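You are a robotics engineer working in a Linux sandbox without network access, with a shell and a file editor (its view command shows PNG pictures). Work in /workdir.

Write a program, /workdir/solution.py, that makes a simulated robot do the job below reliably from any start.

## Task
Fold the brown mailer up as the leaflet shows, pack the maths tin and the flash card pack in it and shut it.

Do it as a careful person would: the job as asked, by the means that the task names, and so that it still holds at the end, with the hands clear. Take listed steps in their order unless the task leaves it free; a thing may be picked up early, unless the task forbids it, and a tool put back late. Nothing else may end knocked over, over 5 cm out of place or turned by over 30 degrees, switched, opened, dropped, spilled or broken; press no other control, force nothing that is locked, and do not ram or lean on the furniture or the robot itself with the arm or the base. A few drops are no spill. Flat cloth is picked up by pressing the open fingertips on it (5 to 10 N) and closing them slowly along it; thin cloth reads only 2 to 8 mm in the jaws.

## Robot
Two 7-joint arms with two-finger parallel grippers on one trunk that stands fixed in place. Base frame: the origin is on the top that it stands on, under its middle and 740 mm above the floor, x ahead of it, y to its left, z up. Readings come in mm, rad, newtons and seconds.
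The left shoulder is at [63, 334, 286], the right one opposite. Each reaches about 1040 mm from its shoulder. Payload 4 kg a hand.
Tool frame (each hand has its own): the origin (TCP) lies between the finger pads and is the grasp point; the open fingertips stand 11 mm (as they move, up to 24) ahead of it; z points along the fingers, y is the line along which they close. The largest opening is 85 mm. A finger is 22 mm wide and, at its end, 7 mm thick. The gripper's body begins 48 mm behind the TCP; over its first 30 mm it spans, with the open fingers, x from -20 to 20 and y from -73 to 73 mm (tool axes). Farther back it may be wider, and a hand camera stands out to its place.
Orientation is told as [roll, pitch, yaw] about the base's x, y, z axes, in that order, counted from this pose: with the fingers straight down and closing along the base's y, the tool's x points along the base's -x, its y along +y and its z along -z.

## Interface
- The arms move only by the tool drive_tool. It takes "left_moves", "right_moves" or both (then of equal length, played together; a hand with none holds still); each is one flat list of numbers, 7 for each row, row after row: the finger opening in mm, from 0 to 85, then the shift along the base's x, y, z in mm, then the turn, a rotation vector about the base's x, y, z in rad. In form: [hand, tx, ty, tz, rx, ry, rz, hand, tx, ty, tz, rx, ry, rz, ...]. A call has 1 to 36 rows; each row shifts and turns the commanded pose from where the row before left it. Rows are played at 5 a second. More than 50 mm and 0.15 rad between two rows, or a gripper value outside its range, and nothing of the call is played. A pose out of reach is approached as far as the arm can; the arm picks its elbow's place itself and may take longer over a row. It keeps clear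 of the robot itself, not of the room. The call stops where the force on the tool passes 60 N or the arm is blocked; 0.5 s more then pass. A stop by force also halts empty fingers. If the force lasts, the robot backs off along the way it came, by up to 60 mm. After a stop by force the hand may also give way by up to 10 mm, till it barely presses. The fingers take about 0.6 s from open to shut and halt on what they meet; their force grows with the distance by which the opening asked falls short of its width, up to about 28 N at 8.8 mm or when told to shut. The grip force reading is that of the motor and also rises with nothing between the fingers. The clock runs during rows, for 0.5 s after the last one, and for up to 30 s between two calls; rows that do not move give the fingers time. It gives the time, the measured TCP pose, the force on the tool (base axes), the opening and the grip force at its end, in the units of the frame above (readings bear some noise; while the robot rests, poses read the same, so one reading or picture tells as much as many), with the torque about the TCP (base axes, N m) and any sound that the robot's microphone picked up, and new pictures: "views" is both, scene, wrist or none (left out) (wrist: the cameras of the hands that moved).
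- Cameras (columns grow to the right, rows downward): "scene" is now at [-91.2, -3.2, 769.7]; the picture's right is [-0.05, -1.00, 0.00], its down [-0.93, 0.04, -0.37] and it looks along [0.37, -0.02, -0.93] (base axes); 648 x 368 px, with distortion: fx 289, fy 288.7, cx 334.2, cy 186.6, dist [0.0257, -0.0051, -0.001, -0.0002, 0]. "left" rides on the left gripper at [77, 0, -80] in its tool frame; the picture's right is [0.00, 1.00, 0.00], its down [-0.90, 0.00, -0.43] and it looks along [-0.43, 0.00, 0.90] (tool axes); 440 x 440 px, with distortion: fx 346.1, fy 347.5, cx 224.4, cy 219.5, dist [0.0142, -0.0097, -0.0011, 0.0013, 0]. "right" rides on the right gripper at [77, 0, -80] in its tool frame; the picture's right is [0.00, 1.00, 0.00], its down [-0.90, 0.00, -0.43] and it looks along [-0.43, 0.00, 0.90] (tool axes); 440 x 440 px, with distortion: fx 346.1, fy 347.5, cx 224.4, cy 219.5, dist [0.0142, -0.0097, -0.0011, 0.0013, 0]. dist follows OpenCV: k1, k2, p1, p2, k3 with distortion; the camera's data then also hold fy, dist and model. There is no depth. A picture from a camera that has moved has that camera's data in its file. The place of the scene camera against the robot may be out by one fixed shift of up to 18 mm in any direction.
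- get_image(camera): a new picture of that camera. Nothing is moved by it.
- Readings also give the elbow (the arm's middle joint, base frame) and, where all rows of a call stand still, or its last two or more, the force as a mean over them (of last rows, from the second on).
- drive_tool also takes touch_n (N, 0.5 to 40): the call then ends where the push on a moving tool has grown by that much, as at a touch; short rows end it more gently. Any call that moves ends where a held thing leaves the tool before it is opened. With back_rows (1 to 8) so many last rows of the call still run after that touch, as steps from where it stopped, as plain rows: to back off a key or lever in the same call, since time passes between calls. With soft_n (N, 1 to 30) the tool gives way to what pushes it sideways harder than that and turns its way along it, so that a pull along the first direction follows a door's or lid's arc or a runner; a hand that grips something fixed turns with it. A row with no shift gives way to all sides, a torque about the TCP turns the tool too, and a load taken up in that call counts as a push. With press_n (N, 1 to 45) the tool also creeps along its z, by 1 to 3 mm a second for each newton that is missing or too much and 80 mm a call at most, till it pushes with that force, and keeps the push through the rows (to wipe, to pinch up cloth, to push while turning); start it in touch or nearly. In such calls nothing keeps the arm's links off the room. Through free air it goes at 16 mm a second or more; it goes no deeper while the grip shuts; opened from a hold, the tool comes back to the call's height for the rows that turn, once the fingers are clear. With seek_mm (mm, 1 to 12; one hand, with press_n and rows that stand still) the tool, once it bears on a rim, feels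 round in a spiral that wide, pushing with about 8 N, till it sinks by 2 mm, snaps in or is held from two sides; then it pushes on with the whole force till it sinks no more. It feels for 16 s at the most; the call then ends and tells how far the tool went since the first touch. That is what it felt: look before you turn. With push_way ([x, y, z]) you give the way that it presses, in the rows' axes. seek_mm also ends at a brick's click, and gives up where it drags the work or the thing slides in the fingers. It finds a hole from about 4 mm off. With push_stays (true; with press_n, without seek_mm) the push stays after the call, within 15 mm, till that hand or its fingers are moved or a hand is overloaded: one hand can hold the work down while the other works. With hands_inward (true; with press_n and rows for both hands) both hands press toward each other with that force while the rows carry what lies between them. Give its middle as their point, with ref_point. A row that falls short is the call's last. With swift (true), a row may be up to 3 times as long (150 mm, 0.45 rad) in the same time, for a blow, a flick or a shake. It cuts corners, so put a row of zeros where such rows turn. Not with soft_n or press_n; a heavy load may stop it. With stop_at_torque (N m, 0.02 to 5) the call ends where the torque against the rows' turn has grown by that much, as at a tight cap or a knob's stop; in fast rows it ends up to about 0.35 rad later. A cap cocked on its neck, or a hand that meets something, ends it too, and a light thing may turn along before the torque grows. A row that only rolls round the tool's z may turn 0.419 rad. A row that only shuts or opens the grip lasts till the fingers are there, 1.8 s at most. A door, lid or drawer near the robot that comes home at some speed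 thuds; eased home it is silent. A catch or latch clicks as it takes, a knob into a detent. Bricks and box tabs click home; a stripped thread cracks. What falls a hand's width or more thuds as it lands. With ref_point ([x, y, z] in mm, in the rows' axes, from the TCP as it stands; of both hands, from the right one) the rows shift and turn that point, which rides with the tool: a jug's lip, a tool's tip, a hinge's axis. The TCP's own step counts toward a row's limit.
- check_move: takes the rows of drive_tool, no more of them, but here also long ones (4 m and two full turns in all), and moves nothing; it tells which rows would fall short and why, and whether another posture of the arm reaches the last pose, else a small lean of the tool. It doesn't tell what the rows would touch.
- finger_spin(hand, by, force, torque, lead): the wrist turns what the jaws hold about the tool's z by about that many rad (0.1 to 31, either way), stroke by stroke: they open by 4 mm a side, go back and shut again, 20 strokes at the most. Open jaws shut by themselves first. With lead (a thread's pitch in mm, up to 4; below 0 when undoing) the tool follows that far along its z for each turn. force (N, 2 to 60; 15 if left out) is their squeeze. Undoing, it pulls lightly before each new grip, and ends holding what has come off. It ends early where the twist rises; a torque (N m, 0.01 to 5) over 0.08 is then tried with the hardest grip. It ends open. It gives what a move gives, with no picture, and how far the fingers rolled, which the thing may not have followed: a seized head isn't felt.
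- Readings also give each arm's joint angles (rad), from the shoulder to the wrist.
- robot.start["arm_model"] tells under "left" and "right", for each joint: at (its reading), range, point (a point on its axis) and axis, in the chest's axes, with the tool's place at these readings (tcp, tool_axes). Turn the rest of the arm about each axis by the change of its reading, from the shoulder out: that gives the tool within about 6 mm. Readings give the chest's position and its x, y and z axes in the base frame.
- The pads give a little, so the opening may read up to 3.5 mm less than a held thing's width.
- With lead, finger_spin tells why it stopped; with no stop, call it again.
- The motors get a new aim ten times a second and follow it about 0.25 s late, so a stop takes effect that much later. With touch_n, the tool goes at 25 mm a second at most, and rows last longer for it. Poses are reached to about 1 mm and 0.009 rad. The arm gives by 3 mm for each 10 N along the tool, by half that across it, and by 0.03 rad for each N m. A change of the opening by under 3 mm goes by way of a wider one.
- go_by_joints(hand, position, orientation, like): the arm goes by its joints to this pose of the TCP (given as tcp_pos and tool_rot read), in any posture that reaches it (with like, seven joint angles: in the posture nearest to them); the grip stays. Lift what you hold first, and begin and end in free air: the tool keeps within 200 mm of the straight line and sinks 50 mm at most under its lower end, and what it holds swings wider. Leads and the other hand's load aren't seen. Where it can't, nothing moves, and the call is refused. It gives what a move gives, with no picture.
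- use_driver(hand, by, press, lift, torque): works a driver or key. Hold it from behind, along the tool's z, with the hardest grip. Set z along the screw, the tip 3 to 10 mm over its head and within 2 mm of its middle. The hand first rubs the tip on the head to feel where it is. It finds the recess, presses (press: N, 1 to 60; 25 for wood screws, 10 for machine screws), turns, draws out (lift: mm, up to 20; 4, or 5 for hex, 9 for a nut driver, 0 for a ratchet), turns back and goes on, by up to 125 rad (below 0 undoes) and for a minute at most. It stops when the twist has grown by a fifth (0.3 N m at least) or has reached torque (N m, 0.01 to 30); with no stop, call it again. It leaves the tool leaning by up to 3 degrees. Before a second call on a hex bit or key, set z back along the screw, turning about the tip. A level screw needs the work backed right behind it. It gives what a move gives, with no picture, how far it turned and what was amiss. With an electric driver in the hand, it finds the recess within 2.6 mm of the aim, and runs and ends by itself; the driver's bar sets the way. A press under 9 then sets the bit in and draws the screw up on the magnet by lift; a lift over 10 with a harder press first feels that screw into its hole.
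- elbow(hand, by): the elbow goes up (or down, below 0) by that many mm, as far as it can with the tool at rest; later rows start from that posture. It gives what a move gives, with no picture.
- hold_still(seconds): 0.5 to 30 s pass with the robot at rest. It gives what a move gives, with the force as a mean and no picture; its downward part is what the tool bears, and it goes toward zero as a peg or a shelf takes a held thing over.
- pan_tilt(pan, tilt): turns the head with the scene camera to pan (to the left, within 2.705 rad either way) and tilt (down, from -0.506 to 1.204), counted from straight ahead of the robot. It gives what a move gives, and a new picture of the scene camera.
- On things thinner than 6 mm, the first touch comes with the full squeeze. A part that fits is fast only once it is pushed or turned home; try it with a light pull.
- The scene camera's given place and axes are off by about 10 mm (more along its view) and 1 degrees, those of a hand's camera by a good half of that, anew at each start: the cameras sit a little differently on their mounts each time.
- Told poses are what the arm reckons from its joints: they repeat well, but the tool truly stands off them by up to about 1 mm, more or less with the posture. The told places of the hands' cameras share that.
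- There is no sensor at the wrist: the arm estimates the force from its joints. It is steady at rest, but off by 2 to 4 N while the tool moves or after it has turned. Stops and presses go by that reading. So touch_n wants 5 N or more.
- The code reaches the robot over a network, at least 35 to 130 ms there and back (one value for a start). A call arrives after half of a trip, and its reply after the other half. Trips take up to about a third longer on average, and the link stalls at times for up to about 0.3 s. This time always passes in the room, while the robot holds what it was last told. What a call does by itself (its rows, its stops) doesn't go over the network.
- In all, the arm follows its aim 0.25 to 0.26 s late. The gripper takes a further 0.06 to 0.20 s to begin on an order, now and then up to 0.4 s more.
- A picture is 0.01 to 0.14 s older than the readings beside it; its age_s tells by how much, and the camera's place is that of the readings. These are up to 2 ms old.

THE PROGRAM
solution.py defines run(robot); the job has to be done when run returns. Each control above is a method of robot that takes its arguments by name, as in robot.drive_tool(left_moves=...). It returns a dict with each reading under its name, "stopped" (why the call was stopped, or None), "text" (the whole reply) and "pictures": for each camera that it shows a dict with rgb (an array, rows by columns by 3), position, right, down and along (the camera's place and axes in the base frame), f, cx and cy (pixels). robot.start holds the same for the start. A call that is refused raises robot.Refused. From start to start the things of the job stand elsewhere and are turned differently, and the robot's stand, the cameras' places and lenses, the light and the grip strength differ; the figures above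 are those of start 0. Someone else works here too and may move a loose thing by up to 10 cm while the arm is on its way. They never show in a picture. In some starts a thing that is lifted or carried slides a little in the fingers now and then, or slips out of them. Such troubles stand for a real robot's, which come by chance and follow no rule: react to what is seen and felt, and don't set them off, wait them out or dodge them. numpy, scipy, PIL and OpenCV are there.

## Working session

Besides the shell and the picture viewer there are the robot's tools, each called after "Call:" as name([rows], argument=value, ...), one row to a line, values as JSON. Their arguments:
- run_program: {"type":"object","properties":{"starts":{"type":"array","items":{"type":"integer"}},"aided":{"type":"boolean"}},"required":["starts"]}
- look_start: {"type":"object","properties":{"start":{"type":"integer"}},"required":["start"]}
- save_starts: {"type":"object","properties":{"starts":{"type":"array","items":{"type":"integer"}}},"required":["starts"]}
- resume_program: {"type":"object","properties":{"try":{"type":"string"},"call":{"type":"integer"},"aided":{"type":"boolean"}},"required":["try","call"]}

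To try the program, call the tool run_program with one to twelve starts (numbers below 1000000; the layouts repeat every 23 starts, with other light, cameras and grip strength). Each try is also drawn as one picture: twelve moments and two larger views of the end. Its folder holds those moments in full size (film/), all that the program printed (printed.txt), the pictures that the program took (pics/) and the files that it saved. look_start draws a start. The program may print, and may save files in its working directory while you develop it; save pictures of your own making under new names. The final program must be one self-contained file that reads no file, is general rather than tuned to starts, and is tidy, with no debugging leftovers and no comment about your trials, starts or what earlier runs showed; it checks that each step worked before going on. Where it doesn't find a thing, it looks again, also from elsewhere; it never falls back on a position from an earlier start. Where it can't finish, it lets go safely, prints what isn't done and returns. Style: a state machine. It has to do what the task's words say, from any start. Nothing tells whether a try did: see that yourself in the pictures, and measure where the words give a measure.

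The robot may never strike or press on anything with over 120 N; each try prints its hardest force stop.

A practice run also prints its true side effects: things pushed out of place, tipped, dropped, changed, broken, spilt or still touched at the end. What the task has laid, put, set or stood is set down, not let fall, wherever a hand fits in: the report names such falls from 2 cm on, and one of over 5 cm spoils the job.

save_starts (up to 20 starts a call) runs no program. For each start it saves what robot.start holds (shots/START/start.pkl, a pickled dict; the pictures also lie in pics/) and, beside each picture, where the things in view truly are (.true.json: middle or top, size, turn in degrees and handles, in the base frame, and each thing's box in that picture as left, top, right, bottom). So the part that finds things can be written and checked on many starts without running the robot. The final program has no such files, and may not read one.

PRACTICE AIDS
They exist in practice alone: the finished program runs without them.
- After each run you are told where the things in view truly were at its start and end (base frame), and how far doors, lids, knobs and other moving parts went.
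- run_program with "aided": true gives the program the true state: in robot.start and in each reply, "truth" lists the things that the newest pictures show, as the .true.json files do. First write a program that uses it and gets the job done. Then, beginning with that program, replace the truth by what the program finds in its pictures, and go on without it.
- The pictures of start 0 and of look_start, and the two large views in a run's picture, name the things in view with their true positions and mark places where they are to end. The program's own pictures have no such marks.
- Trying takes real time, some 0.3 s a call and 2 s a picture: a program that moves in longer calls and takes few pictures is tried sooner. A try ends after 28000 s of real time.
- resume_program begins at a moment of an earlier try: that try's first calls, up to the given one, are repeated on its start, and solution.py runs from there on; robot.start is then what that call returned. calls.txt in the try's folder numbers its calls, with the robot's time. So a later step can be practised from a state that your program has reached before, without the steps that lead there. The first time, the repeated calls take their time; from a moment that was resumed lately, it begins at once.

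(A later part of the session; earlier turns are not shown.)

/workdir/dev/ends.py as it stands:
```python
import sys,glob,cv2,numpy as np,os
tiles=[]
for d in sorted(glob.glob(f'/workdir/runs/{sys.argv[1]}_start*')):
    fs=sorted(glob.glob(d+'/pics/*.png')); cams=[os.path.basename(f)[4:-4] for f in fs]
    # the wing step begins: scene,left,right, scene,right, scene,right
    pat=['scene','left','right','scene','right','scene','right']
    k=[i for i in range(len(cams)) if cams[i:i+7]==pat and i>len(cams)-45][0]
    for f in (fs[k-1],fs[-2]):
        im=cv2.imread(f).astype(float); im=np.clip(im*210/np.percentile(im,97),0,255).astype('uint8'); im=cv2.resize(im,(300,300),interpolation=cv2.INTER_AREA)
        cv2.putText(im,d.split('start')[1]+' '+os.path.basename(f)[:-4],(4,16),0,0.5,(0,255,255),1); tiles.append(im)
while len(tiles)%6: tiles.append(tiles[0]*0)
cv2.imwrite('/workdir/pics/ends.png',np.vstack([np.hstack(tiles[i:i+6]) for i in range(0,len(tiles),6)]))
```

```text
truly, parts that move: brown mailer left front ear turns from 90 (shut) to 0 (open) degrees: -0 at the start, -0 to 151.3 on the way, 89.5 at the end; brown mailer front wall turns from 90 (shut) to 0 (open) degrees: 0 at the start, 0 to 90.1 on the way, 84.9 at the end; brown mailer left outer wall turns from 90 (shut) to 0 (open) degrees: 0 at the start, 0 to 90.4 on the way, 89.5 at the end; brown mailer left wall top turns from 90 (shut) to 0 (open) degrees: 0 at the start, 0 to 98.4 on the way, 91.7 at the end; brown mailer left inner wall turns from 90 (shut) to 0 (open) degrees: 0 at the start, 0 to 109.8 on the way, 87.7 at the end; brown mailer right front ear turns from 90 (shut) to 0 (open) degrees: -0 at the start, -0 to 151.2 on the way, 89.5 at the end; brown mailer left back ear turns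 from 90 (shut) to 0 (open) degrees: 0 at the start, 0 to 147.5 on the way, 89.6 at the end; brown mailer right inner wall turns from 90 (shut) to 0 (open) degrees: 0 at the start, 0 to 108.9 on the way, 88.1 at the end
The mailer is folded, packed and shut.

start 222: the program ran to its end; ended at 623 s after 333 calls; force stops 0; side effects: none; picture: runs/097_start222/film.png
truly, at the start (base frame, mm): brown mailer middle [234.0, 136.0, 2.0], turned 73.0 degrees; maths tin middle [150.0, -188.0, 9.0], turned 54.0 degrees; brown mailer inside top [230.0, 138.0, 3.0], turned 73.0 degrees; flash card pack middle [174.0, 518.0, 9.0], turned -172.0 degrees; brown mailer front wall middle [327.0, 108.0, 2.0], turned to 0.0 degrees (shut 90.0, open 0.0); brown mailer left front ear middle [287.0, -21.0, 2.0], turned to -0.0 degrees (shut 90.0, open 0.0); brown mailer left outer wall middle [193.0, 2.0, 2.0], turned to 0.0 degrees (shut 90.0, open 0.0); brown mailer right front ear middle [366.0, 237.0, 2.0], turned to -0.0 degrees (shut 90.0, open 0.0); brown mailer left wall top middle [183.0, -31.0, 2.0], turned to 0.0 degrees (shut 90.0, open 0.0); leaflet middle [-145.0, 540.0, 133.0], turned 93.0 degrees; brown mailer left inner wall middle [173.0, -64.0, 2.0], turned to 0.0 degrees (shut 90.0, open 0.0); brown mailer right outer wall middle [275.0, 270.0, 2.0], turned to 0.0 degrees (shut 90.0, open 0.0); brown mailer back wall middle [140.0, 165.0, 2.0], turned to -0.0 degrees (shut 90.0, open 0.0); brown mailer left back ear middle [102.0, 36.0, 2.0], turned to 0.0 degrees (shut 90.0, open 0.0); brown mailer right wall top middle [285.0, 304.0, 2.0], turned to 0.0 degrees (shut 90.0, open 0.0); brown mailer right inner wall middle [295.0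, 336.0, 2.0], turned to 0.0 degrees (shut 90.0, open 0.0)
truly, at the end (base frame, mm): brown mailer middle [238.0, 2.0, 2.0], turned 54.0 degrees; brown mailer right wall top middle [299.0, 87.0, 64.0], turned to 91.1 degrees (shut 90.0, open 0.0); brown mailer right outer wall middle [301.0, 90.0, 33.0], turned to 89.5 degrees (shut 90.0, open 0.0); brown mailer right inner wall middle [297.0, 84.0, 33.0], turned to 88.3 degrees (shut 90.0, open 0.0); brown mailer right lid wing middle [290.0, 77.0, 43.0], turned to 103.1 degrees (shut 90.0, open 0.0); brown mailer right front ear middle [331.0, 64.0, 34.0], turned to 89.5 degrees (shut 90.0, open 0.0); brown mailer front wall middle [294.0, -39.0, 33.0], turned to 84.8 degrees (shut 90.0, open 0.0); brown mailer tuck flap middle [289.0, -35.0, 39.0], turned to 88.3 degrees (shut 90.0, open 0.0); brown mailer left front ear middle [209.0, -107.0, 34.0], turned to 89.5 degrees (shut 90.0, open 0.0); brown mailer left wall top middle [177.0, -84.0, 64.0], turned to 91.5 degrees (shut 90.0, open 0.0); brown mailer lid middle [235.0, 3.0, 66.0], turned to 90.3 degrees (shut 90.0, open 0.0); brown mailer left lid wing middle [183.0, -73.0, 43.0], turned to 101.1 degrees (shut 90.0, open 0.0); brown mailer left inner wall middle [179.0, -81.0, 33.0], turned to 87.9 degrees (shut 90.0, open 0.0); brown mailer left outer wall middle [175.0, -87.0, 33.0], turned to 89.5 degrees (shut 90.0, open 0.0); brown mailer back wall middle [183.0, 41.0, 33.0], turned to 88.7 degrees (shut 90.0, open 0.0)
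truly, parts that move: brown mailer front wall turns from 90 (shut) to 0 (open) degrees: 0 at the start, 0 to 90.1 on the way, 84.8 at the end; brown mailer left front ear turns from 90 (shut) to 0 (open) degrees: -0 at the start, -0 to 151.9 on the way, 89.5 at the end; brown mailer left outer wall turns from 90 (shut) to 0 (open) degrees: 0 at the start, 0 to 90.4 on the way, 89.5 at the end; brown mailer right front ear turns from 90 (shut) to 0 (open) degrees: -0 at the start, -0 to 152.9 on the way, 89.5 at the end; brown mailer left wall top turns from 90 (shut) to 0 (open) degrees: 0 at the start, 0 to 98.4 on the way, 91.5 at the end; brown mailer left inner wall turns from 90 (shut) to 0 (open) degrees: 0 at the start, 0 to 110.1 on the way, 87.9 at the end; brown mailer right outer wall turns from 90 (shut) to 0 (open) degrees: 0 at the start, 0 to 90.1 on the way, 89.5 at the end; brown mailer back wall turns from 90 (shut) to 0 (open) degrees: -0 at the start, -0 to 135.1 on the way, 88.7 at the end
The mailer is folded, packed and shut.

start 223: the program ran to its end; ended at 704 s after 387 calls; force stops 0; side effects: none; picture: runs/097_start223/film.png
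truly, at the start (base frame, mm): brown mailer middle [171.0, 14.0, 2.0], turned 100.0 degrees; maths tin middle [202.0, -367.0, 9.0], turned -158.0 degrees; brown mailer inside top [167.0, 13.0, 3.0], turned 100.0 degrees; flash card pack middle [217.0, 353.0, 9.0], turned 176.0 degrees; brown mailer left front ear middle [290.0, -103.0, 2.0], turned to -0.0 degrees (shut 90.0, open 0.0); brown mailer right front ear middle [244.0, 163.0, 2.0], turned to -0.0 degrees (shut 90.0, open 0.0); brown mailer left inner wall middle [207.0, -192.0, 2.0], turned to 0.0 degrees (shut 90.0, open 0.0); brown mailer left wall top middle [201.0, -159.0, 2.0], turned to 0.0 degrees (shut 90.0, open 0.0); brown mailer left outer wall middle [195.0, -124.0, 2.0], turned to 0.0 degrees (shut 90.0, open 0.0); brown mailer front wall middle [268.0, 30.0, 2.0], turned to 0.0 degrees (shut 90.0, open 0.0)
truly, at the end (base frame, mm): brown mailer middle [236.0, 3.0, 2.0], turned 54.0 degrees; brown mailer right wall top middle [297.0, 89.0, 65.0], turned to 90.6 degrees (shut 90.0, open 0.0); brown mailer right outer wall middle [299.0, 92.0, 33.0], turned to 89.5 degrees (shut 90.0, open 0.0); brown mailer right lid wing middle [288.0, 79.0, 43.0], turned to 103.2 degrees (shut 90.0, open 0.0); brown mailer right inner wall middle [295.0, 86.0, 33.0], turned to 88.8 degrees (shut 90.0, open 0.0); brown mailer right front ear middle [329.0, 66.0, 34.0], turned to 89.5 degrees (shut 90.0, open 0.0); brown mailer front wall middle [292.0, -37.0, 33.0], turned to 84.8 degrees (shut 90.0, open 0.0); brown mailer tuck flap middle [287.0, -33.0, 40.0], turned to 88.3 degrees (shut 90.0, open 0.0); brown mailer left front ear middle [206.0, -105.0, 34.0], turned to 89.5 degrees (shut 90.0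, open 0.0); brown mailer left wall top middle [174.0, -82.0, 64.0], turned to 91.0 degrees (shut 90.0, open 0.0); brown mailer lid middle [233.0, 5.0, 66.0], turned to 90.2 degrees (shut 90.0, open 0.0); brown mailer left lid wing middle [181.0, -71.0, 43.0], turned to 101.3 degrees (shut 90.0, open 0.0); brown mailer left inner wall middle [177.0, -79.0, 33.0], turned to 88.3 degrees (shut 90.0, open 0.0); brown mailer left outer wall middle [172.0, -85.0, 33.0], turned to 89.5 degrees (shut 90.0, open 0.0); brown mailer back wall middle [181.0, 43.0, 33.0], turned to 88.3 degrees (shut 90.0, open 0.0)
truly, parts that move: brown mailer left front ear turns from 90 (shut) to 0 (open) degrees: -0 at the start, -0 to 151.8 on the way, 89.5 at the end; brown mailer right front ear turns from 90 (shut) to 0 (open) degrees: -0 at the start, -0 to 150.1 on the way, 89.5 at the end; brown mailer left inner wall turns from 90 (shut) to 0 (open) degrees: 0 at the start, 0 to 109 on the way, 88.3 at the end; brown mailer left wall top turns from 90 (shut) to 0 (open) degrees: 0 at the start, 0 to 99.2 on the way, 91 at the end; brown mailer left outer wall turns from 90 (shut) to 0 (open) degrees: 0 at the start, 0 to 90.4 on the way, 89.5 at the end; brown mailer front wall turns from 90 (shut) to 0 (open) degrees: 0 at the start, 0 to 90 on the way, 84.8 at the end; brown mailer right outer wall turns from 90 (shut) to 0 (open) degrees: 0 at the start, 0 to 90.3 on the way, 89.5 at the end; brown mailer right wall top turns from 90 (shut) to 0 (open) degrees: 0 at the start, 0 to 94.1 on the way, 90.6 at the end
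Could not pack the flash cards: stopped in row 8 (left hand): the held thing left the tool; the commanded pose is now the measured one
The mailer is folded, packed and shut.

start 224: the program ran to its end; ended at 667 s after 349 calls; force stops 0; side effects: none; picture: runs/097_start224/film.png
truly, at the start (base frame, mm): brown mailer middle [199.0, 106.0, 2.0], turned 112.0 degrees; maths tin middle [172.0, -207.0, 9.0], turned -49.0 degrees; brown mailer inside top [195.0, 105.0, 3.0], turned 112.0 degrees; flash card pack middle [20.0, 466.0, 9.0], turned 25.0 degrees; brown mailer left front ear middle [338.0, 17.0, 2.0], turned to -0.0 degrees (shut 90.0, open 0.0); brown mailer front wall middle [290.0, 142.0, 2.0], turned to 0.0 degrees (shut 90.0, open 0.0); brown mailer left outer wall middle [250.0, -24.0, 2.0], turned to 0.0 degrees (shut 90.0, open 0.0); brown mailer left wall top middle [263.0, -56.0, 2.0], turned to 0.0 degrees (shut 90.0, open 0.0); brown mailer left inner wall middle [276.0, -88.0, 2.0], turned to 0.0 degrees (shut 90.0, open 0.0); brown mailer left back ear middle [159.0, -55.0, 2.0], turned to 0.0 degrees (shut 90.0, open 0.0); brown mailer right front ear middle [239.0, 267.0, 2.0], turned to -0.0 degrees (shut 90.0, open 0.0); brown mailer back wall middle [108.0, 70.0, 2.0], turned to -0.0 degrees (shut 90.0, open 0.0); brown mailer right outer wall middle [147.0, 237.0, 2.0], turned to 0.0 degrees (shut 90.0, open 0.0); brown mailer right wall top middle [134.0, 269.0, 2.0], turned to 0.0 degrees (shut 90.0, open 0.0); brown mailer left lid wing middle [61.0, -78.0, 2.0], turned to 0.0 degrees (shut 90.0, open 0.0); brown mailer right back ear middle [59.0, 196.0, 2.0], turned to 0.0 degrees (shut 90.0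, open 0.0)
truly, at the end (base frame, mm): brown mailer middle [227.0, 0.0, 2.0], turned 54.0 degrees; brown mailer right wall top middle [289.0, 85.0, 65.0], turned to 88.3 degrees (shut 90.0, open 0.0); brown mailer right outer wall middle [291.0, 88.0, 33.0], turned to 89.5 degrees (shut 90.0, open 0.0); brown mailer right front ear middle [320.0, 63.0, 34.0], turned to 89.5 degrees (shut 90.0, open 0.0); brown mailer right inner wall middle [286.0, 82.0, 34.0], turned to 91.0 degrees (shut 90.0, open 0.0); brown mailer right lid wing middle [280.0, 75.0, 44.0], turned to 103.2 degrees (shut 90.0, open 0.0); brown mailer tuck flap middle [278.0, -37.0, 40.0], turned to 88.3 degrees (shut 90.0, open 0.0); brown mailer front wall middle [284.0, -40.0, 33.0], turned to 85.1 degrees (shut 90.0, open 0.0); brown mailer left front ear middle [198.0, -108.0, 34.0], turned to 89.5 degrees (shut 90.0, open 0.0); brown mailer left wall top middle [166.0, -86.0, 64.0], turned to 93.1 degrees (shut 90.0, open 0.0); brown mailer lid middle [224.0, 2.0, 66.0], turned to 90.1 degrees (shut 90.0, open 0.0); brown mailer left lid wing middle [173.0, -74.0, 43.0], turned to 101.5 degrees (shut 90.0, open 0.0); brown mailer left inner wall middle [168.0, -83.0, 33.0], turned to 86.2 degrees (shut 90.0, open 0.0); brown mailer left outer wall middle [164.0, -88.0, 33.0], turned to 89.6 degrees (shut 90.0, open 0.0); brown mailer back wall middle [172.0, 39.0, 33.0], turned to 88.2 degrees (shut 90.0, open 0.0)
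truly, parts that move: brown mailer left front ear turns from 90 (shut) to 0 (open) degrees: -0 at the start, -0 to 152 on the way, 89.5 at the end; brown mailer front wall turns from 90 (shut) to 0 (open) degrees: 0 at the start, 0 to 90 on the way, 85.1 at the end; brown mailer left outer wall turns from 90 (shut) to 0 (open) degrees: 0 at the start, 0 to 90.4 on the way, 89.6 at the end; brown mailer left wall top turns from 90 (shut) to 0 (open) degrees: 0 at the start, 0 to 99.3 on the way, 93.1 at the end; brown mailer left inner wall turns from 90 (shut) to 0 (open) degrees: 0 at the start, 0 to 109.6 on the way, 86.2 at the end; brown mailer left back ear turns from 90 (shut) to 0 (open) degrees: 0 at the start, -1.1 to 144 on the way, 89.6 at the end; brown mailer right front ear turns from 90 (shut) to 0 (open) degrees: -0 at the start, -0 to 150 on the way, 89.5 at the end; brown mailer back wall turns from 90 (shut) to 0 (open) degrees: -0 at the start, -0 to 135.1 on the way, 88.2 at the end
The mailer is folded, packed and shut.

start 225: the program ran to its end; ended at 658 s after 339 calls; force stops 0; side effects: none; picture: runs/097_start225/film.png
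truly, at the start (base frame, mm): brown mailer middle [162.0, 145.0, 2.0], turned 101.0 degrees; maths tin middle [93.0, -162.0, 9.0], turned 15.0 degrees; brown mailer inside top [159.0, 144.0, 3.0], turned 101.0 degrees; flash card pack middle [203.0, 611.0, 9.0], turned -95.0 degrees; brown mailer left front ear middle [282.0, 30.0, 2.0], turned to -0.0 degrees (shut 90.0, open 0.0); brown mailer left wall top middle [195.0, -27.0, 2.0], turned to 0.0 degrees (shut 90.0, open 0.0); brown mailer left outer wall middle [188.0, 7.0, 2.0], turned to 0.0 degrees (shut 90.0, open 0.0); brown mailer front wall middle [259.0, 163.0, 2.0], turned to 0.0 degrees (shut 90.0, open 0.0); brown mailer left inner wall middle [201.0, -61.0, 2.0], turned to 0.0 degrees (shut 90.0, open 0.0); brown mailer left back ear middle [92.0, -5.0, 2.0], turned to 0.0 degrees (shut 90.0, open 0.0); brown mailer right front ear middle [233.0, 295.0, 2.0], turned to -0.0 degrees (shut 90.0, open 0.0)
truly, at the end (base frame, mm): brown mailer middle [214.0, 5.0, 2.0], turned 52.0 degrees; brown mailer right wall top middle [279.0, 87.0, 64.0], turned to 92.2 degrees (shut 90.0, open 0.0); brown mailer right outer wall middle [281.0, 90.0, 33.0], turned to 89.6 degrees (shut 90.0, open 0.0); brown mailer right front ear middle [310.0, 63.0, 34.0], turned to 89.5 degrees (shut 90.0, open 0.0); brown mailer right inner wall middle [276.0, 84.0, 33.0], turned to 87.1 degrees (shut 90.0, open 0.0); brown mailer right lid wing middle [270.0, 77.0, 43.0], turned to 103.2 degrees (shut 90.0, open 0.0); brown mailer front wall middle [268.0, -38.0, 33.0], turned to 85.0 degrees (shut 90.0, open 0.0); brown mailer tuck flap middle [263.0, -35.0, 39.0], turned to 89.3 degrees (shut 90.0, open 0.0);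 brown mailer lid middle [212.0, 6.0, 66.0], turned to 89.4 degrees (shut 90.0, open 0.0); brown mailer left wall top middle [148.0, -78.0, 64.0], turned to 92.7 degrees (shut 90.0, open 0.0); brown mailer left lid wing middle [156.0, -68.0, 43.0], turned to 101.6 degrees (shut 90.0, open 0.0); brown mailer left inner wall middle [151.0, -75.0, 33.0], turned to 86.7 degrees (shut 90.0, open 0.0); brown mailer left outer wall middle [146.0, -81.0, 33.0], turned to 89.6 degrees (shut 90.0, open 0.0); brown mailer back wall middle [161.0, 46.0, 33.0], turned to 89.5 degrees (shut 90.0, open 0.0)
truly, parts that move: brown mailer left front ear turns from 90 (shut) to 0 (open) degrees: -0 at the start, -0 to 152.9 on the way, 89.5 at the end; brown mailer left wall top turns from 90 (shut) to 0 (open) degrees: 0 at the start, 0 to 99.1 on the way, 92.7 at the end; brown mailer left outer wall turns from 90 (shut) to 0 (open) degrees: 0 at the start, -0.6 to 90.4 on the way, 89.6 at the end; brown mailer front wall turns from 90 (shut) to 0 (open) degrees: 0 at the start, 0 to 90.2 on the way, 85 at the end; brown mailer left inner wall turns from 90 (shut) to 0 (open) degrees: 0 at the start, 0 to 109.9 on the way, 86.7 at the end; brown mailer left back ear turns from 90 (shut) to 0 (open) degrees: 0 at the start, -1.7 to 143.8 on the way, 89.6 at the end; brown mailer right front ear turns from 90 (shut) to 0 (open) degrees: -0 at the start, -0 to 151.4 on the way, 89.5 at the end; brown mailer right outer wall turns from 90 (shut) to 0 (open) degrees: 0 at the start, 0 to 90.4 on the way, 89.6 at the end
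The mailer is folded, packed and shut.

start 226: the program ran to its end; ended at 732 s after 396 calls; force stops 1, the hardest at 60 N; side effects: none; picture: runs/097_start226/film.png
truly, at the start (base frame, mm): brown mailer middle [191.0, 99.0, 2.0], turned 113.0 degrees; maths tin middle [40.0, -178.0, 9.0], turned -178.0 degrees; brown mailer inside top [187.0, 97.0, 3.0], turned 113.0 degrees; flash card pack middle [227.0, 430.0, 9.0], turned 7.0 degrees; brown mailer left front ear middle [333.0, 13.0, 2.0], turned to -0.0 degrees (shut 90.0, open 0.0); brown mailer left outer wall middle [247.0, -30.0, 2.0], turned to 0.0 degrees (shut 90.0, open 0.0); brown mailer left wall top middle [260.0, -62.0, 2.0], turned to 0.0 degrees (shut 90.0, open 0.0); brown mailer left inner wall middle [274.0, -93.0, 2.0], turned to 0.0 degrees (shut 90.0, open 0.0); brown mailer front wall middle [281.0, 138.0, 2.0], turned to 0.0 degrees (shut 90.0, open 0.0); brown mailer left back ear middle [156.0, -63.0, 2.0], turned to 0.0 degrees (shut 90.0, open 0.0); brown mailer back wall middle [101.0, 60.0, 2.0], turned to -0.0 degrees (shut 90.0, open 0.0); brown mailer right front ear middle [226.0, 261.0, 2.0], turned to -0.0 degrees (shut 90.0, open 0.0); brown mailer right outer wall middle [135.0, 227.0, 2.0], turned to 0.0 degrees (shut 90.0, open 0.0); brown mailer left lid wing middle [59.0, -90.0, 2.0], turned to 0.0 degrees (shut 90.0, open 0.0)
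truly, at the end (base frame, mm): brown mailer middle [231.0, 1.0, 2.0], turned 54.0 degrees; brown mailer right wall top middle [294.0, 86.0, 64.0], turned to 91.2 degrees (shut 90.0, open 0.0); brown mailer right outer wall middle [296.0, 88.0, 33.0], turned to 89.6 degrees (shut 90.0, open 0.0); brown mailer right inner wall middle [291.0, 83.0, 33.0], turned to 88.1 degrees (shut 90.0, open 0.0); brown mailer right lid wing middle [285.0, 75.0, 43.0], turned to 103.2 degrees (shut 90.0, open 0.0); brown mailer right front ear middle [325.0, 62.0, 34.0], turned to 89.5 degrees (shut 90.0, open 0.0); brown mailer tuck flap middle [282.0, -36.0, 40.0], turned to 89.2 degrees (shut 90.0, open 0.0); brown mailer front wall middle [287.0, -40.0, 33.0], turned to 85.1 degrees (shut 90.0, open 0.0); brown mailer left front ear middle [200.0, -107.0, 34.0], turned to 89.5 degrees (shut 90.0, open 0.0); brown mailer left wall top middle [168.0, -83.0, 64.0], turned to 93.3 degrees (shut 90.0, open 0.0); brown mailer lid middle [229.0, 3.0, 66.0], turned to 89.4 degrees (shut 90.0, open 0.0); brown mailer left lid wing middle [176.0, -73.0, 43.0], turned to 101.2 degrees (shut 90.0, open 0.0); brown mailer left inner wall middle [171.0, -80.0, 33.0], turned to 86.0 degrees (shut 90.0, open 0.0); brown mailer left outer wall middle [167.0, -86.0, 33.0], turned to 89.6 degrees (shut 90.0, open 0.0); brown mailer back wall middle [177.0, 41.0, 33.0], turned to 89.1 degrees (shut 90.0, open 0.0)
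truly, parts that move: brown mailer left front ear turns from 90 (shut) to 0 (open) degrees: -0 at the start, -0 to 150.8 on the way, 89.5 at the end; brown mailer left outer wall turns from 90 (shut) to 0 (open) degrees: 0 at the start, 0 to 90.4 on the way, 89.6 at the end; brown mailer left wall top turns from 90 (shut) to 0 (open) degrees: 0 at the start, 0 to 99.1 on the way, 93.3 at the end; brown mailer left inner wall turns from 90 (shut) to 0 (open) degrees: 0 at the start, 0 to 106 on the way, 86 at the end; brown mailer front wall turns from 90 (shut) to 0 (open) degrees: 0 at the start, 0 to 90.1 on the way, 85.1 at the end; brown mailer left back ear turns from 90 (shut) to 0 (open) degrees: 0 at the start, -0.1 to 144 on the way, 89.6 at the end; brown mailer back wall turns from 90 (shut) to 0 (open) degrees: -0 at the start, -0 to 134.1 on the way, 89.1 at the end; brown mailer right front ear turns from 90 (shut) to 0 (open) degrees: -0 at the start, -0 to 152.9 on the way, 89.5 at the end
Could not make room: the maths tin is not under the hand
Could not roll the right wall: stopped in row 10 (right hand): the force on the tool passed its limit at 60 N (the readings are from after the stop); the commanded pose is now the measured one
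The mailer is folded, packed and shut.

start 227: the program ran to its end; ended at 699 s after 367 calls; force stops 0; side effects: none; picture: runs/097_start227/film.png
truly, at the start (base frame, mm): brown mailer middle [219.0, -6.0, 2.0], turned 114.0 degrees; maths tin middle [195.0, -356.0, 9.0], turned -128.0 degrees; brown mailer inside top [215.0, -8.0, 3.0], turned 114.0 degrees; flash card pack middle [234.0, 364.0, 9.0], turned 91.0 degrees; brown mailer right front ear middle [252.0, 156.0, 2.0], turned to -0.0 degrees (shut 90.0, open 0.0); brown mailer front wall middle [308.0, 33.0, 2.0], turned to 0.0 degrees (shut 90.0, open 0.0); brown mailer left front ear middle [362.0, -90.0, 2.0], turned to -0.0 degrees (shut 90.0, open 0.0); brown mailer left inner wall middle [304.0, -198.0, 2.0], turned to 0.0 degrees (shut 90.0, open 0.0); brown mailer left wall top middle [290.0, -166.0, 2.0], turned to 0.0 degrees (shut 90.0, open 0.0); brown mailer left outer wall middle [276.0, -134.0, 2.0], turned to 0.0 degrees (shut 90.0, open 0.0); brown mailer right outer wall middle [162.0, 121.0, 2.0], turned to 0.0 degrees (shut 90.0, open 0.0); brown mailer right wall top middle [148.0, 153.0, 2.0], turned to 0.0 degrees (shut 90.0, open 0.0); brown mailer right inner wall middle [134.0, 185.0, 2.0], turned to 0.0 degrees (shut 90.0, open 0.0); brown mailer left back ear middle [185.0, -169.0, 2.0], turned to 0.0 degrees (shut 90.0, open 0.0); brown mailer right back ear middle [75.0, 77.0, 2.0], turned to 0.0 degrees (shut 90.0, open 0.0); brown mailer back wall middle [129.0, -46.0, 2.0], turned to -0.0 degrees (shut 90.0, open 0.0)
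truly, at the end (base frame, mm): brown mailer middle [225.0, 6.0, 2.0], turned 53.0 degrees; brown mailer right wall top middle [288.0, 91.0, 65.0], turned to 88.8 degrees (shut 90.0, open 0.0); brown mailer right outer wall middle [290.0, 93.0, 33.0], turned to 89.5 degrees (shut 90.0, open 0.0); brown mailer right front ear middle [320.0, 67.0, 34.0], turned to 89.5 degrees (shut 90.0, open 0.0); brown mailer right inner wall middle [286.0, 88.0, 34.0], turned to 90.6 degrees (shut 90.0, open 0.0); brown mailer right lid wing middle [280.0, 80.0, 43.0], turned to 103.2 degrees (shut 90.0, open 0.0); brown mailer front wall middle [281.0, -35.0, 33.0], turned to 85.0 degrees (shut 90.0, open 0.0); brown mailer tuck flap middle [276.0, -32.0, 39.0], turned to 89.3 degrees (shut 90.0, open 0.0); brown mailer left front ear middle [193.0, -101.0, 34.0], turned to 89.5 degrees (shut 90.0, open 0.0); brown mailer left wall top middle [162.0, -78.0, 64.0], turned to 92.7 degrees (shut 90.0, open 0.0); brown mailer lid middle [223.0, 8.0, 66.0], turned to 89.4 degrees (shut 90.0, open 0.0); brown mailer left lid wing middle [170.0, -67.0, 43.0], turned to 101.4 degrees (shut 90.0, open 0.0); brown mailer left inner wall middle [164.0, -75.0, 33.0], turned to 86.7 degrees (shut 90.0, open 0.0); brown mailer left outer wall middle [160.0, -80.0, 33.0], turned to 89.6 degrees (shut 90.0, open 0.0); brown mailer back wall middle [172.0, 47.0, 33.0], turned to 89.4 degrees (shut 90.0, open 0.0)
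truly, parts that move: brown mailer right front ear turns from 90 (shut) to 0 (open) degrees: -0 at the start, -0 to 149.9 on the way, 89.5 at the end; brown mailer front wall turns from 90 (shut) to 0 (open) degrees: 0 at the start, 0 to 90.1 on the way, 85 at the end; brown mailer left front ear turns from 90 (shut) to 0 (open) degrees: -0 at the start, -0 to 151.2 on the way, 89.5 at the end; brown mailer left inner wall turns from 90 (shut) to 0 (open) degrees: 0 at the start, 0 to 109.4 on the way, 86.7 at the end; brown mailer left wall top turns from 90 (shut) to 0 (open) degrees: 0 at the start, 0 to 99.2 on the way, 92.7 at the end; brown mailer left outer wall turns from 90 (shut) to 0 (open) degrees: 0 at the start, 0 to 90.4 on the way, 89.6 at the end; brown mailer right outer wall turns from 90 (shut) to 0 (open) degrees: 0 at the start, 0 to 90.4 on the way, 89.5 at the end; brown mailer right wall top turns from 90 (shut) to 0 (open) degrees: 0 at the start, 0 to 97.2 on the way, 88.8 at the end
Could not pack the maths tin: the maths tin is not under the hand
The mailer is folded, packed and shut.

start 228: the program ran to its end; ended at 655 s after 349 calls; force stops 0; side effects: none; picture: runs/097_start228/film.png
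truly, at the start (base frame, mm): brown mailer middle [236.0, -25.0, 2.0], turned 117.0 degrees; maths tin middle [250.0, -328.0, 9.0], turned 180.0 degrees; brown mailer inside top [232.0, -26.0, 3.0], turned 117.0 degrees; flash card pack middle [307.0, 299.0, 9.0], turned 122.0 degrees; brown mailer left inner wall middle [330.0, -211.0, 2.0], turned to 0.0 degrees (shut 90.0, open 0.0); brown mailer front wall middle [323.0, 20.0, 2.0], turned to 0.0 degrees (shut 90.0, open 0.0); brown mailer left wall top middle [315.0, -181.0, 2.0], turned to 0.0 degrees (shut 90.0, open 0.0); brown mailer right front ear middle [262.0, 139.0, 2.0], turned to -0.0 degrees (shut 90.0, open 0.0); brown mailer left front ear middle [383.0, -101.0, 2.0], turned to -0.0 degrees (shut 90.0, open 0.0); brown mailer left outer wall middle [299.0, -150.0, 2.0], turned to 0.0 degrees (shut 90.0, open 0.0); brown mailer left back ear middle [210.0, -188.0, 2.0], turned to 0.0 degrees (shut 90.0, open 0.0); brown mailer right outer wall middle [173.0, 100.0, 2.0], turned to 0.0 degrees (shut 90.0, open 0.0); brown mailer right wall top middle [157.0, 132.0, 2.0], turned to 0.0 degrees (shut 90.0, open 0.0); brown mailer right inner wall middle [142.0, 162.0, 2.0], turned to 0.0 degrees (shut 90.0, open 0.0); brown mailer left lid wing middle [115.0, -221.0, 2.0], turned to 0.0 degrees (shut 90.0, open 0.0); brown mailer back wall middle [148.0, -69.0, 2.0], turned to -0.0 degrees (shut 90.0, open 0.0)
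truly, at the end (base frame, mm): brown mailer middle [230.0, 2.0, 2.0], turned 54.0 degrees; brown mailer right wall top middle [292.0, 87.0, 64.0], turned to 93.0 degrees (shut 90.0, open 0.0); brown mailer right outer wall middle [294.0, 90.0, 33.0], turned to 89.6 degrees (shut 90.0, open 0.0); brown mailer right lid wing middle [284.0, 77.0, 43.0], turned to 103.2 degrees (shut 90.0, open 0.0); brown mailer right front ear middle [324.0, 64.0, 34.0], turned to 89.5 degrees (shut 90.0, open 0.0); brown mailer right inner wall middle [290.0, 84.0, 33.0], turned to 86.4 degrees (shut 90.0, open 0.0); brown mailer tuck flap middle [281.0, -35.0, 40.0], turned to 88.5 degrees (shut 90.0, open 0.0); brown mailer front wall middle [286.0, -38.0, 33.0], turned to 85.1 degrees (shut 90.0, open 0.0); brown mailer left front ear middle [200.0, -106.0, 34.0], turned to 89.5 degrees (shut 90.0, open 0.0); brown mailer left wall top middle [168.0, -83.0, 64.0], turned to 93.1 degrees (shut 90.0, open 0.0); brown mailer lid middle [228.0, 4.0, 66.0], turned to 90.0 degrees (shut 90.0, open 0.0); brown mailer left lid wing middle [175.0, -71.0, 43.0], turned to 101.7 degrees (shut 90.0, open 0.0); brown mailer left inner wall middle [171.0, -80.0, 33.0], turned to 86.2 degrees (shut 90.0, open 0.0); brown mailer left outer wall middle [166.0, -85.0, 33.0], turned to 89.6 degrees (shut 90.0, open 0.0); brown mailer back wall middle [176.0, 42.0, 33.0], turned to 88.4 degrees (shut 90.0, open 0.0)
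truly, parts that move: brown mailer left inner wall turns from 90 (shut) to 0 (open) degrees: 0 at the start, 0 to 109.6 on the way, 86.2 at the end; brown mailer front wall turns from 90 (shut) to 0 (open) degrees: 0 at the start, 0 to 90.1 on the way, 85.1 at the end; brown mailer left wall top turns from 90 (shut) to 0 (open) degrees: 0 at the start, 0 to 98.7 on the way, 93.1 at the end; brown mailer right front ear turns from 90 (shut) to 0 (open) degrees: -0 at the start, -0 to 152.6 on the way, 89.5 at the end; brown mailer left front ear turns from 90 (shut) to 0 (open) degrees: -0 at the start, -0 to 151.1 on the way, 89.5 at the end; brown mailer left outer wall turns from 90 (shut) to 0 (open) degrees: 0 at the start, 0 to 90.4 on the way, 89.6 at the end; brown mailer left back ear turns from 90 (shut) to 0 (open) degrees: 0 at the start, 0 to 142 on the way, 89.6 at the end; brown mailer right outer wall turns from 90 (shut) to 0 (open) degrees: 0 at the start, 0 to 90.4 on the way, 89.6 at the end
The mailer is folded, packed and shut.

start 229: the program ran to its end; ended at 675 s after 332 calls; force stops 0; side effects: none; picture: runs/097_start229/film.png
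truly, at the start (base frame, mm): brown mailer middle [154.0, 121.0, 2.0], turned 87.0 degrees; maths tin middle [179.0, -219.0, 9.0], turned 36.0 degrees; brown mailer inside top [150.0, 122.0, 3.0], turned 87.0 degrees; flash card pack middle [201.0, 528.0, 9.0], turned -179.0 degrees; brown mailer left front ear middle [244.0, -18.0, 2.0], turned to -0.0 degrees (shut 90.0, open 0.0); brown mailer front wall middle [252.0, 116.0, 2.0], turned to 0.0 degrees (shut 90.0, open 0.0); brown mailer left outer wall middle [147.0, -18.0, 2.0], turned to 0.0 degrees (shut 90.0, open 0.0); brown mailer left wall top middle [145.0, -53.0, 2.0], turned to 0.0 degrees (shut 90.0, open 0.0); brown mailer left inner wall middle [143.0, -88.0, 2.0], turned to 0.0 degrees (shut 90.0, open 0.0); brown mailer right front ear middle [258.0, 251.0, 2.0], turned to -0.0 degrees (shut 90.0, open 0.0); brown mailer right inner wall middle [165.0, 330.0, 2.0], turned to 0.0 degrees (shut 90.0, open 0.0); brown mailer left back ear middle [50.0, -8.0, 2.0], turned to 0.0 degrees (shut 90.0, open 0.0); brown mailer right wall top middle [164.0, 296.0, 2.0], turned to 0.0 degrees (shut 90.0, open 0.0); brown mailer right outer wall middle [162.0, 261.0, 2.0], turned to 0.0 degrees (shut 90.0, open 0.0); brown mailer back wall middle [56.0, 127.0, 2.0], turned to -0.0 degrees (shut 90.0, open 0.0)
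truly, at the end (base frame, mm): brown mailer middle [233.0, -1.0, 2.0], turned 54.0 degrees; brown mailer right wall top middle [296.0, 83.0, 64.0], turned to 92.2 degrees (shut 90.0, open 0.0); brown mailer right outer wall middle [298.0, 86.0, 33.0], turned to 89.6 degrees (shut 90.0, open 0.0); brown mailer right lid wing middle [288.0, 72.0, 44.0], turned to 103.2 degrees (shut 90.0, open 0.0); brown mailer right inner wall middle [294.0, 80.0, 33.0], turned to 87.1 degrees (shut 90.0, open 0.0); brown mailer right front ear middle [327.0, 60.0, 34.0], turned to 89.5 degrees (shut 90.0, open 0.0); brown mailer tuck flap middle [284.0, -39.0, 40.0], turned to 89.6 degrees (shut 90.0, open 0.0); brown mailer front wall middle [289.0, -42.0, 33.0], turned to 85.1 degrees (shut 90.0, open 0.0); brown mailer left front ear middle [202.0, -109.0, 34.0], turned to 89.5 degrees (shut 90.0, open 0.0); brown mailer left wall top middle [171.0, -86.0, 64.0], turned to 93.6 degrees (shut 90.0, open 0.0); brown mailer left lid wing middle [178.0, -76.0, 43.0], turned to 101.2 degrees (shut 90.0, open 0.0); brown mailer lid middle [231.0, 0.0, 67.0], turned to 89.0 degrees (shut 90.0, open 0.0); brown mailer left inner wall middle [173.0, -83.0, 33.0], turned to 85.8 degrees (shut 90.0, open 0.0); brown mailer left outer wall middle [169.0, -89.0, 33.0], turned to 89.6 degrees (shut 90.0, open 0.0); brown mailer back wall middle [180.0, 38.0, 33.0], turned to 89.3 degrees (shut 90.0, open 0.0)
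truly, parts that move: brown mailer left front ear turns from 90 (shut) to 0 (open) degrees: -0 at the start, -0 to 152.1 on the way, 89.5 at the end; brown mailer front wall turns from 90 (shut) to 0 (open) degrees: 0 at the start, 0 to 90.1 on the way, 85.1 at the end; brown mailer left outer wall turns from 90 (shut) to 0 (open) degrees: 0 at the start, 0 to 90.4 on the way, 89.6 at the end; brown mailer left wall top turns from 90 (shut) to 0 (open) degrees: 0 at the start, 0 to 99.2 on the way, 93.6 at the end; brown mailer left inner wall turns from 90 (shut) to 0 (open) degrees: 0 at the start, 0 to 109.6 on the way, 85.8 at the end; brown mailer right front ear turns from 90 (shut) to 0 (open) degrees: -0 at the start, -0 to 151.9 on the way, 89.5 at the end; brown mailer right inner wall turns from 90 (shut) to 0 (open) degrees: 0 at the start, 0 to 109.7 on the way, 87.1 at the end; brown mailer left back ear turns from 90 (shut) to 0 (open) degrees: 0 at the start, -0.4 to 144.5 on the way, 89.6 at the end
The mailer is folded, packed and shut.
```

```bash
cd /workdir; python3 dev/ends.py 097; awk '{print $1,$2,$4}' runs/097_start226/calls.txt | sed -n 185,290p | tr '\n' ';'; ls runs/097_start226/pics | grep png | tr '\n' ' '
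```

```text
185 346.1 get_image;186 347.8 drive_tool;187 349.2 drive_tool;188 350.5 drive_tool;189 351.8 drive_tool;190 355.8 drive_tool;191 358.9 drive_tool;192 360.1 drive_tool;193 360.1 get_image;194 360.2 get_image;195 362.6 drive_tool;196 364.4 drive_tool;197 364.5 get_image;198 367.2 drive_tool;199 369.7 drive_tool;200 370.9 drive_tool;201 375.2 drive_tool;202 376.0 drive_tool;203 377.3 drive_tool;204 378.5 drive_tool;205 378.5 get_image;206 378.6 get_image;207 381.5 drive_tool;208 382.8 drive_tool;209 385.6 drive_tool;210 388.4 drive_tool;211 390.7 drive_tool;212 390.7 get_image;213 390.8 get_image;214 394.3 drive_tool;215 396.5 drive_tool;216 398.1 drive_tool;217 400.0 drive_tool;218 401.5 drive_tool;219 403.0 drive_tool;220 405.2 drive_tool;221 411.8 go_by_joints;222 417.0 go_by_joints;223 418.7 drive_tool;224 418.8 get_image;225 418.8 get_image;226 418.9 get_image;227 422.0 drive_tool;228 422.1 get_image;229 424.7 drive_tool;230 425.7 drive_tool;231 427.0 drive_tool;232 428.6 drive_tool;233 428.6 get_image;234 428.7 get_image;235 431.6 drive_tool;236 432.9 drive_tool;237 436.2 drive_tool;238 437.9 drive_tool;239 440.3 drive_tool;240 440.3 get_image;241 440.4 get_image;242 443.8 drive_tool;243 447.1 drive_tool;244 451.7 drive_tool;245 452.6 drive_tool;246 454.3 drive_tool;247 456.1 drive_tool;248 457.4 drive_tool;249 462.6 drive_tool;250 463.7 drive_tool;251 465.2 drive_tool;252 466.7 drive_tool;253 466.8 get_image;254 466.8 get_image;255 469.7 drive_tool;256 471.2 drive_tool;257 472.2 drive_tool;258 473.4 drive_tool;259 475.9 drive_tool;260 479.1 go_by_joints;261 481.9 drive_tool;262 485.9 drive_tool;263 485.9 get_image;264 488.4 drive_tool;265 489.1 drive_tool;266 491.2 drive_tool;267 492.4 drive_tool;268 492.4 get_image;269 492.5 get_image;270 496.0 drive_tool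;271 497.4 drive_tool;272 498.9 drive_tool;273 501.2 drive_tool;274 505.8 drive_tool;275 505.8 get_image;276 505.9 get_image;277 509.1 drive_tool;278 512.5 drive_tool;279 517.5 drive_tool;280 518.5 drive_tool;281 519.6 drive_tool;282 520.7 drive_tool;283 522.1 drive_tool;284 527.2 drive_tool;285 528.4 drive_tool;286 529.9 drive_tool;287 531.4 drive_tool;288 531.5 get_image;289 531.5 get_image;290 533.2 drive_tool;000_left.png 000_right.png 000_scene.png 005_scene.png 006_scene.png 009_left.png 011_left.png 014_left.png 016_left.png 021_right.png 023_right.png 026_right.png 028_right.png 035_scene.png 036_left.png 038_left.png 049_scene.png 050_left.png 051_right.png 056_left.png 059_left.png 063_right.png 065_right.png 068_scene.png 072_scene.png 073_right.png 075_right.png 077_right.png 080_right.png 085_right.png 090_scene.png 091_left.png 092_right.png 094_scene.png 098_scene.png 099_left.png 111_scene.png 112_left.png 113_right.png 115_scene.png 120_scene.png 121_right.png 131_scene.png 133_scene.png 138_scene.png 139_right.png 146_scene.png 147_right.png 149_scene.png 150_right.png 160_scene.png 161_right.png 164_scene.png 173_scene.png 174_left.png 184_scene.png 185_left.png 187_scene.png 188_left.png 196_scene.png 197_left.png 200_scene.png 208_scene.png 209_right.png 217_scene.png 218_right.png 221_scene.png 229_scene.png 230_left.png 236_scene.png 237_right.png 249_scene.png 250_left.png 251_right.png 253_scene.png 258_scene.png 259_left.png 265_scene.png 266_right.png 279_scene.png 280_right.png 289_scene.png 294_scene.png 295_right.png 301_scene.png 302_left.png 314_scene.png 315_left.png 322_scene.png 327_scene.png 328_right.png 333_scene.png 334_right.png 336_right.png 338_right.png 340_right.png 345_right.png 347_scene.png 352_scene.png 353_left.png 355_left.png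 357_left.png 359_left.png 364_left.png 368_scene.png 369_left.png 370_right.png 372_scene.png 373_right.png 376_scene.png 377_right.png 386_scene.png 387_left.png 388_right.png 390_scene.png 391_left.png 394_scene.png 395_left.png 405_scene.png 407_scene.png 420_scene.png 421_left.png 422_right.png 
```

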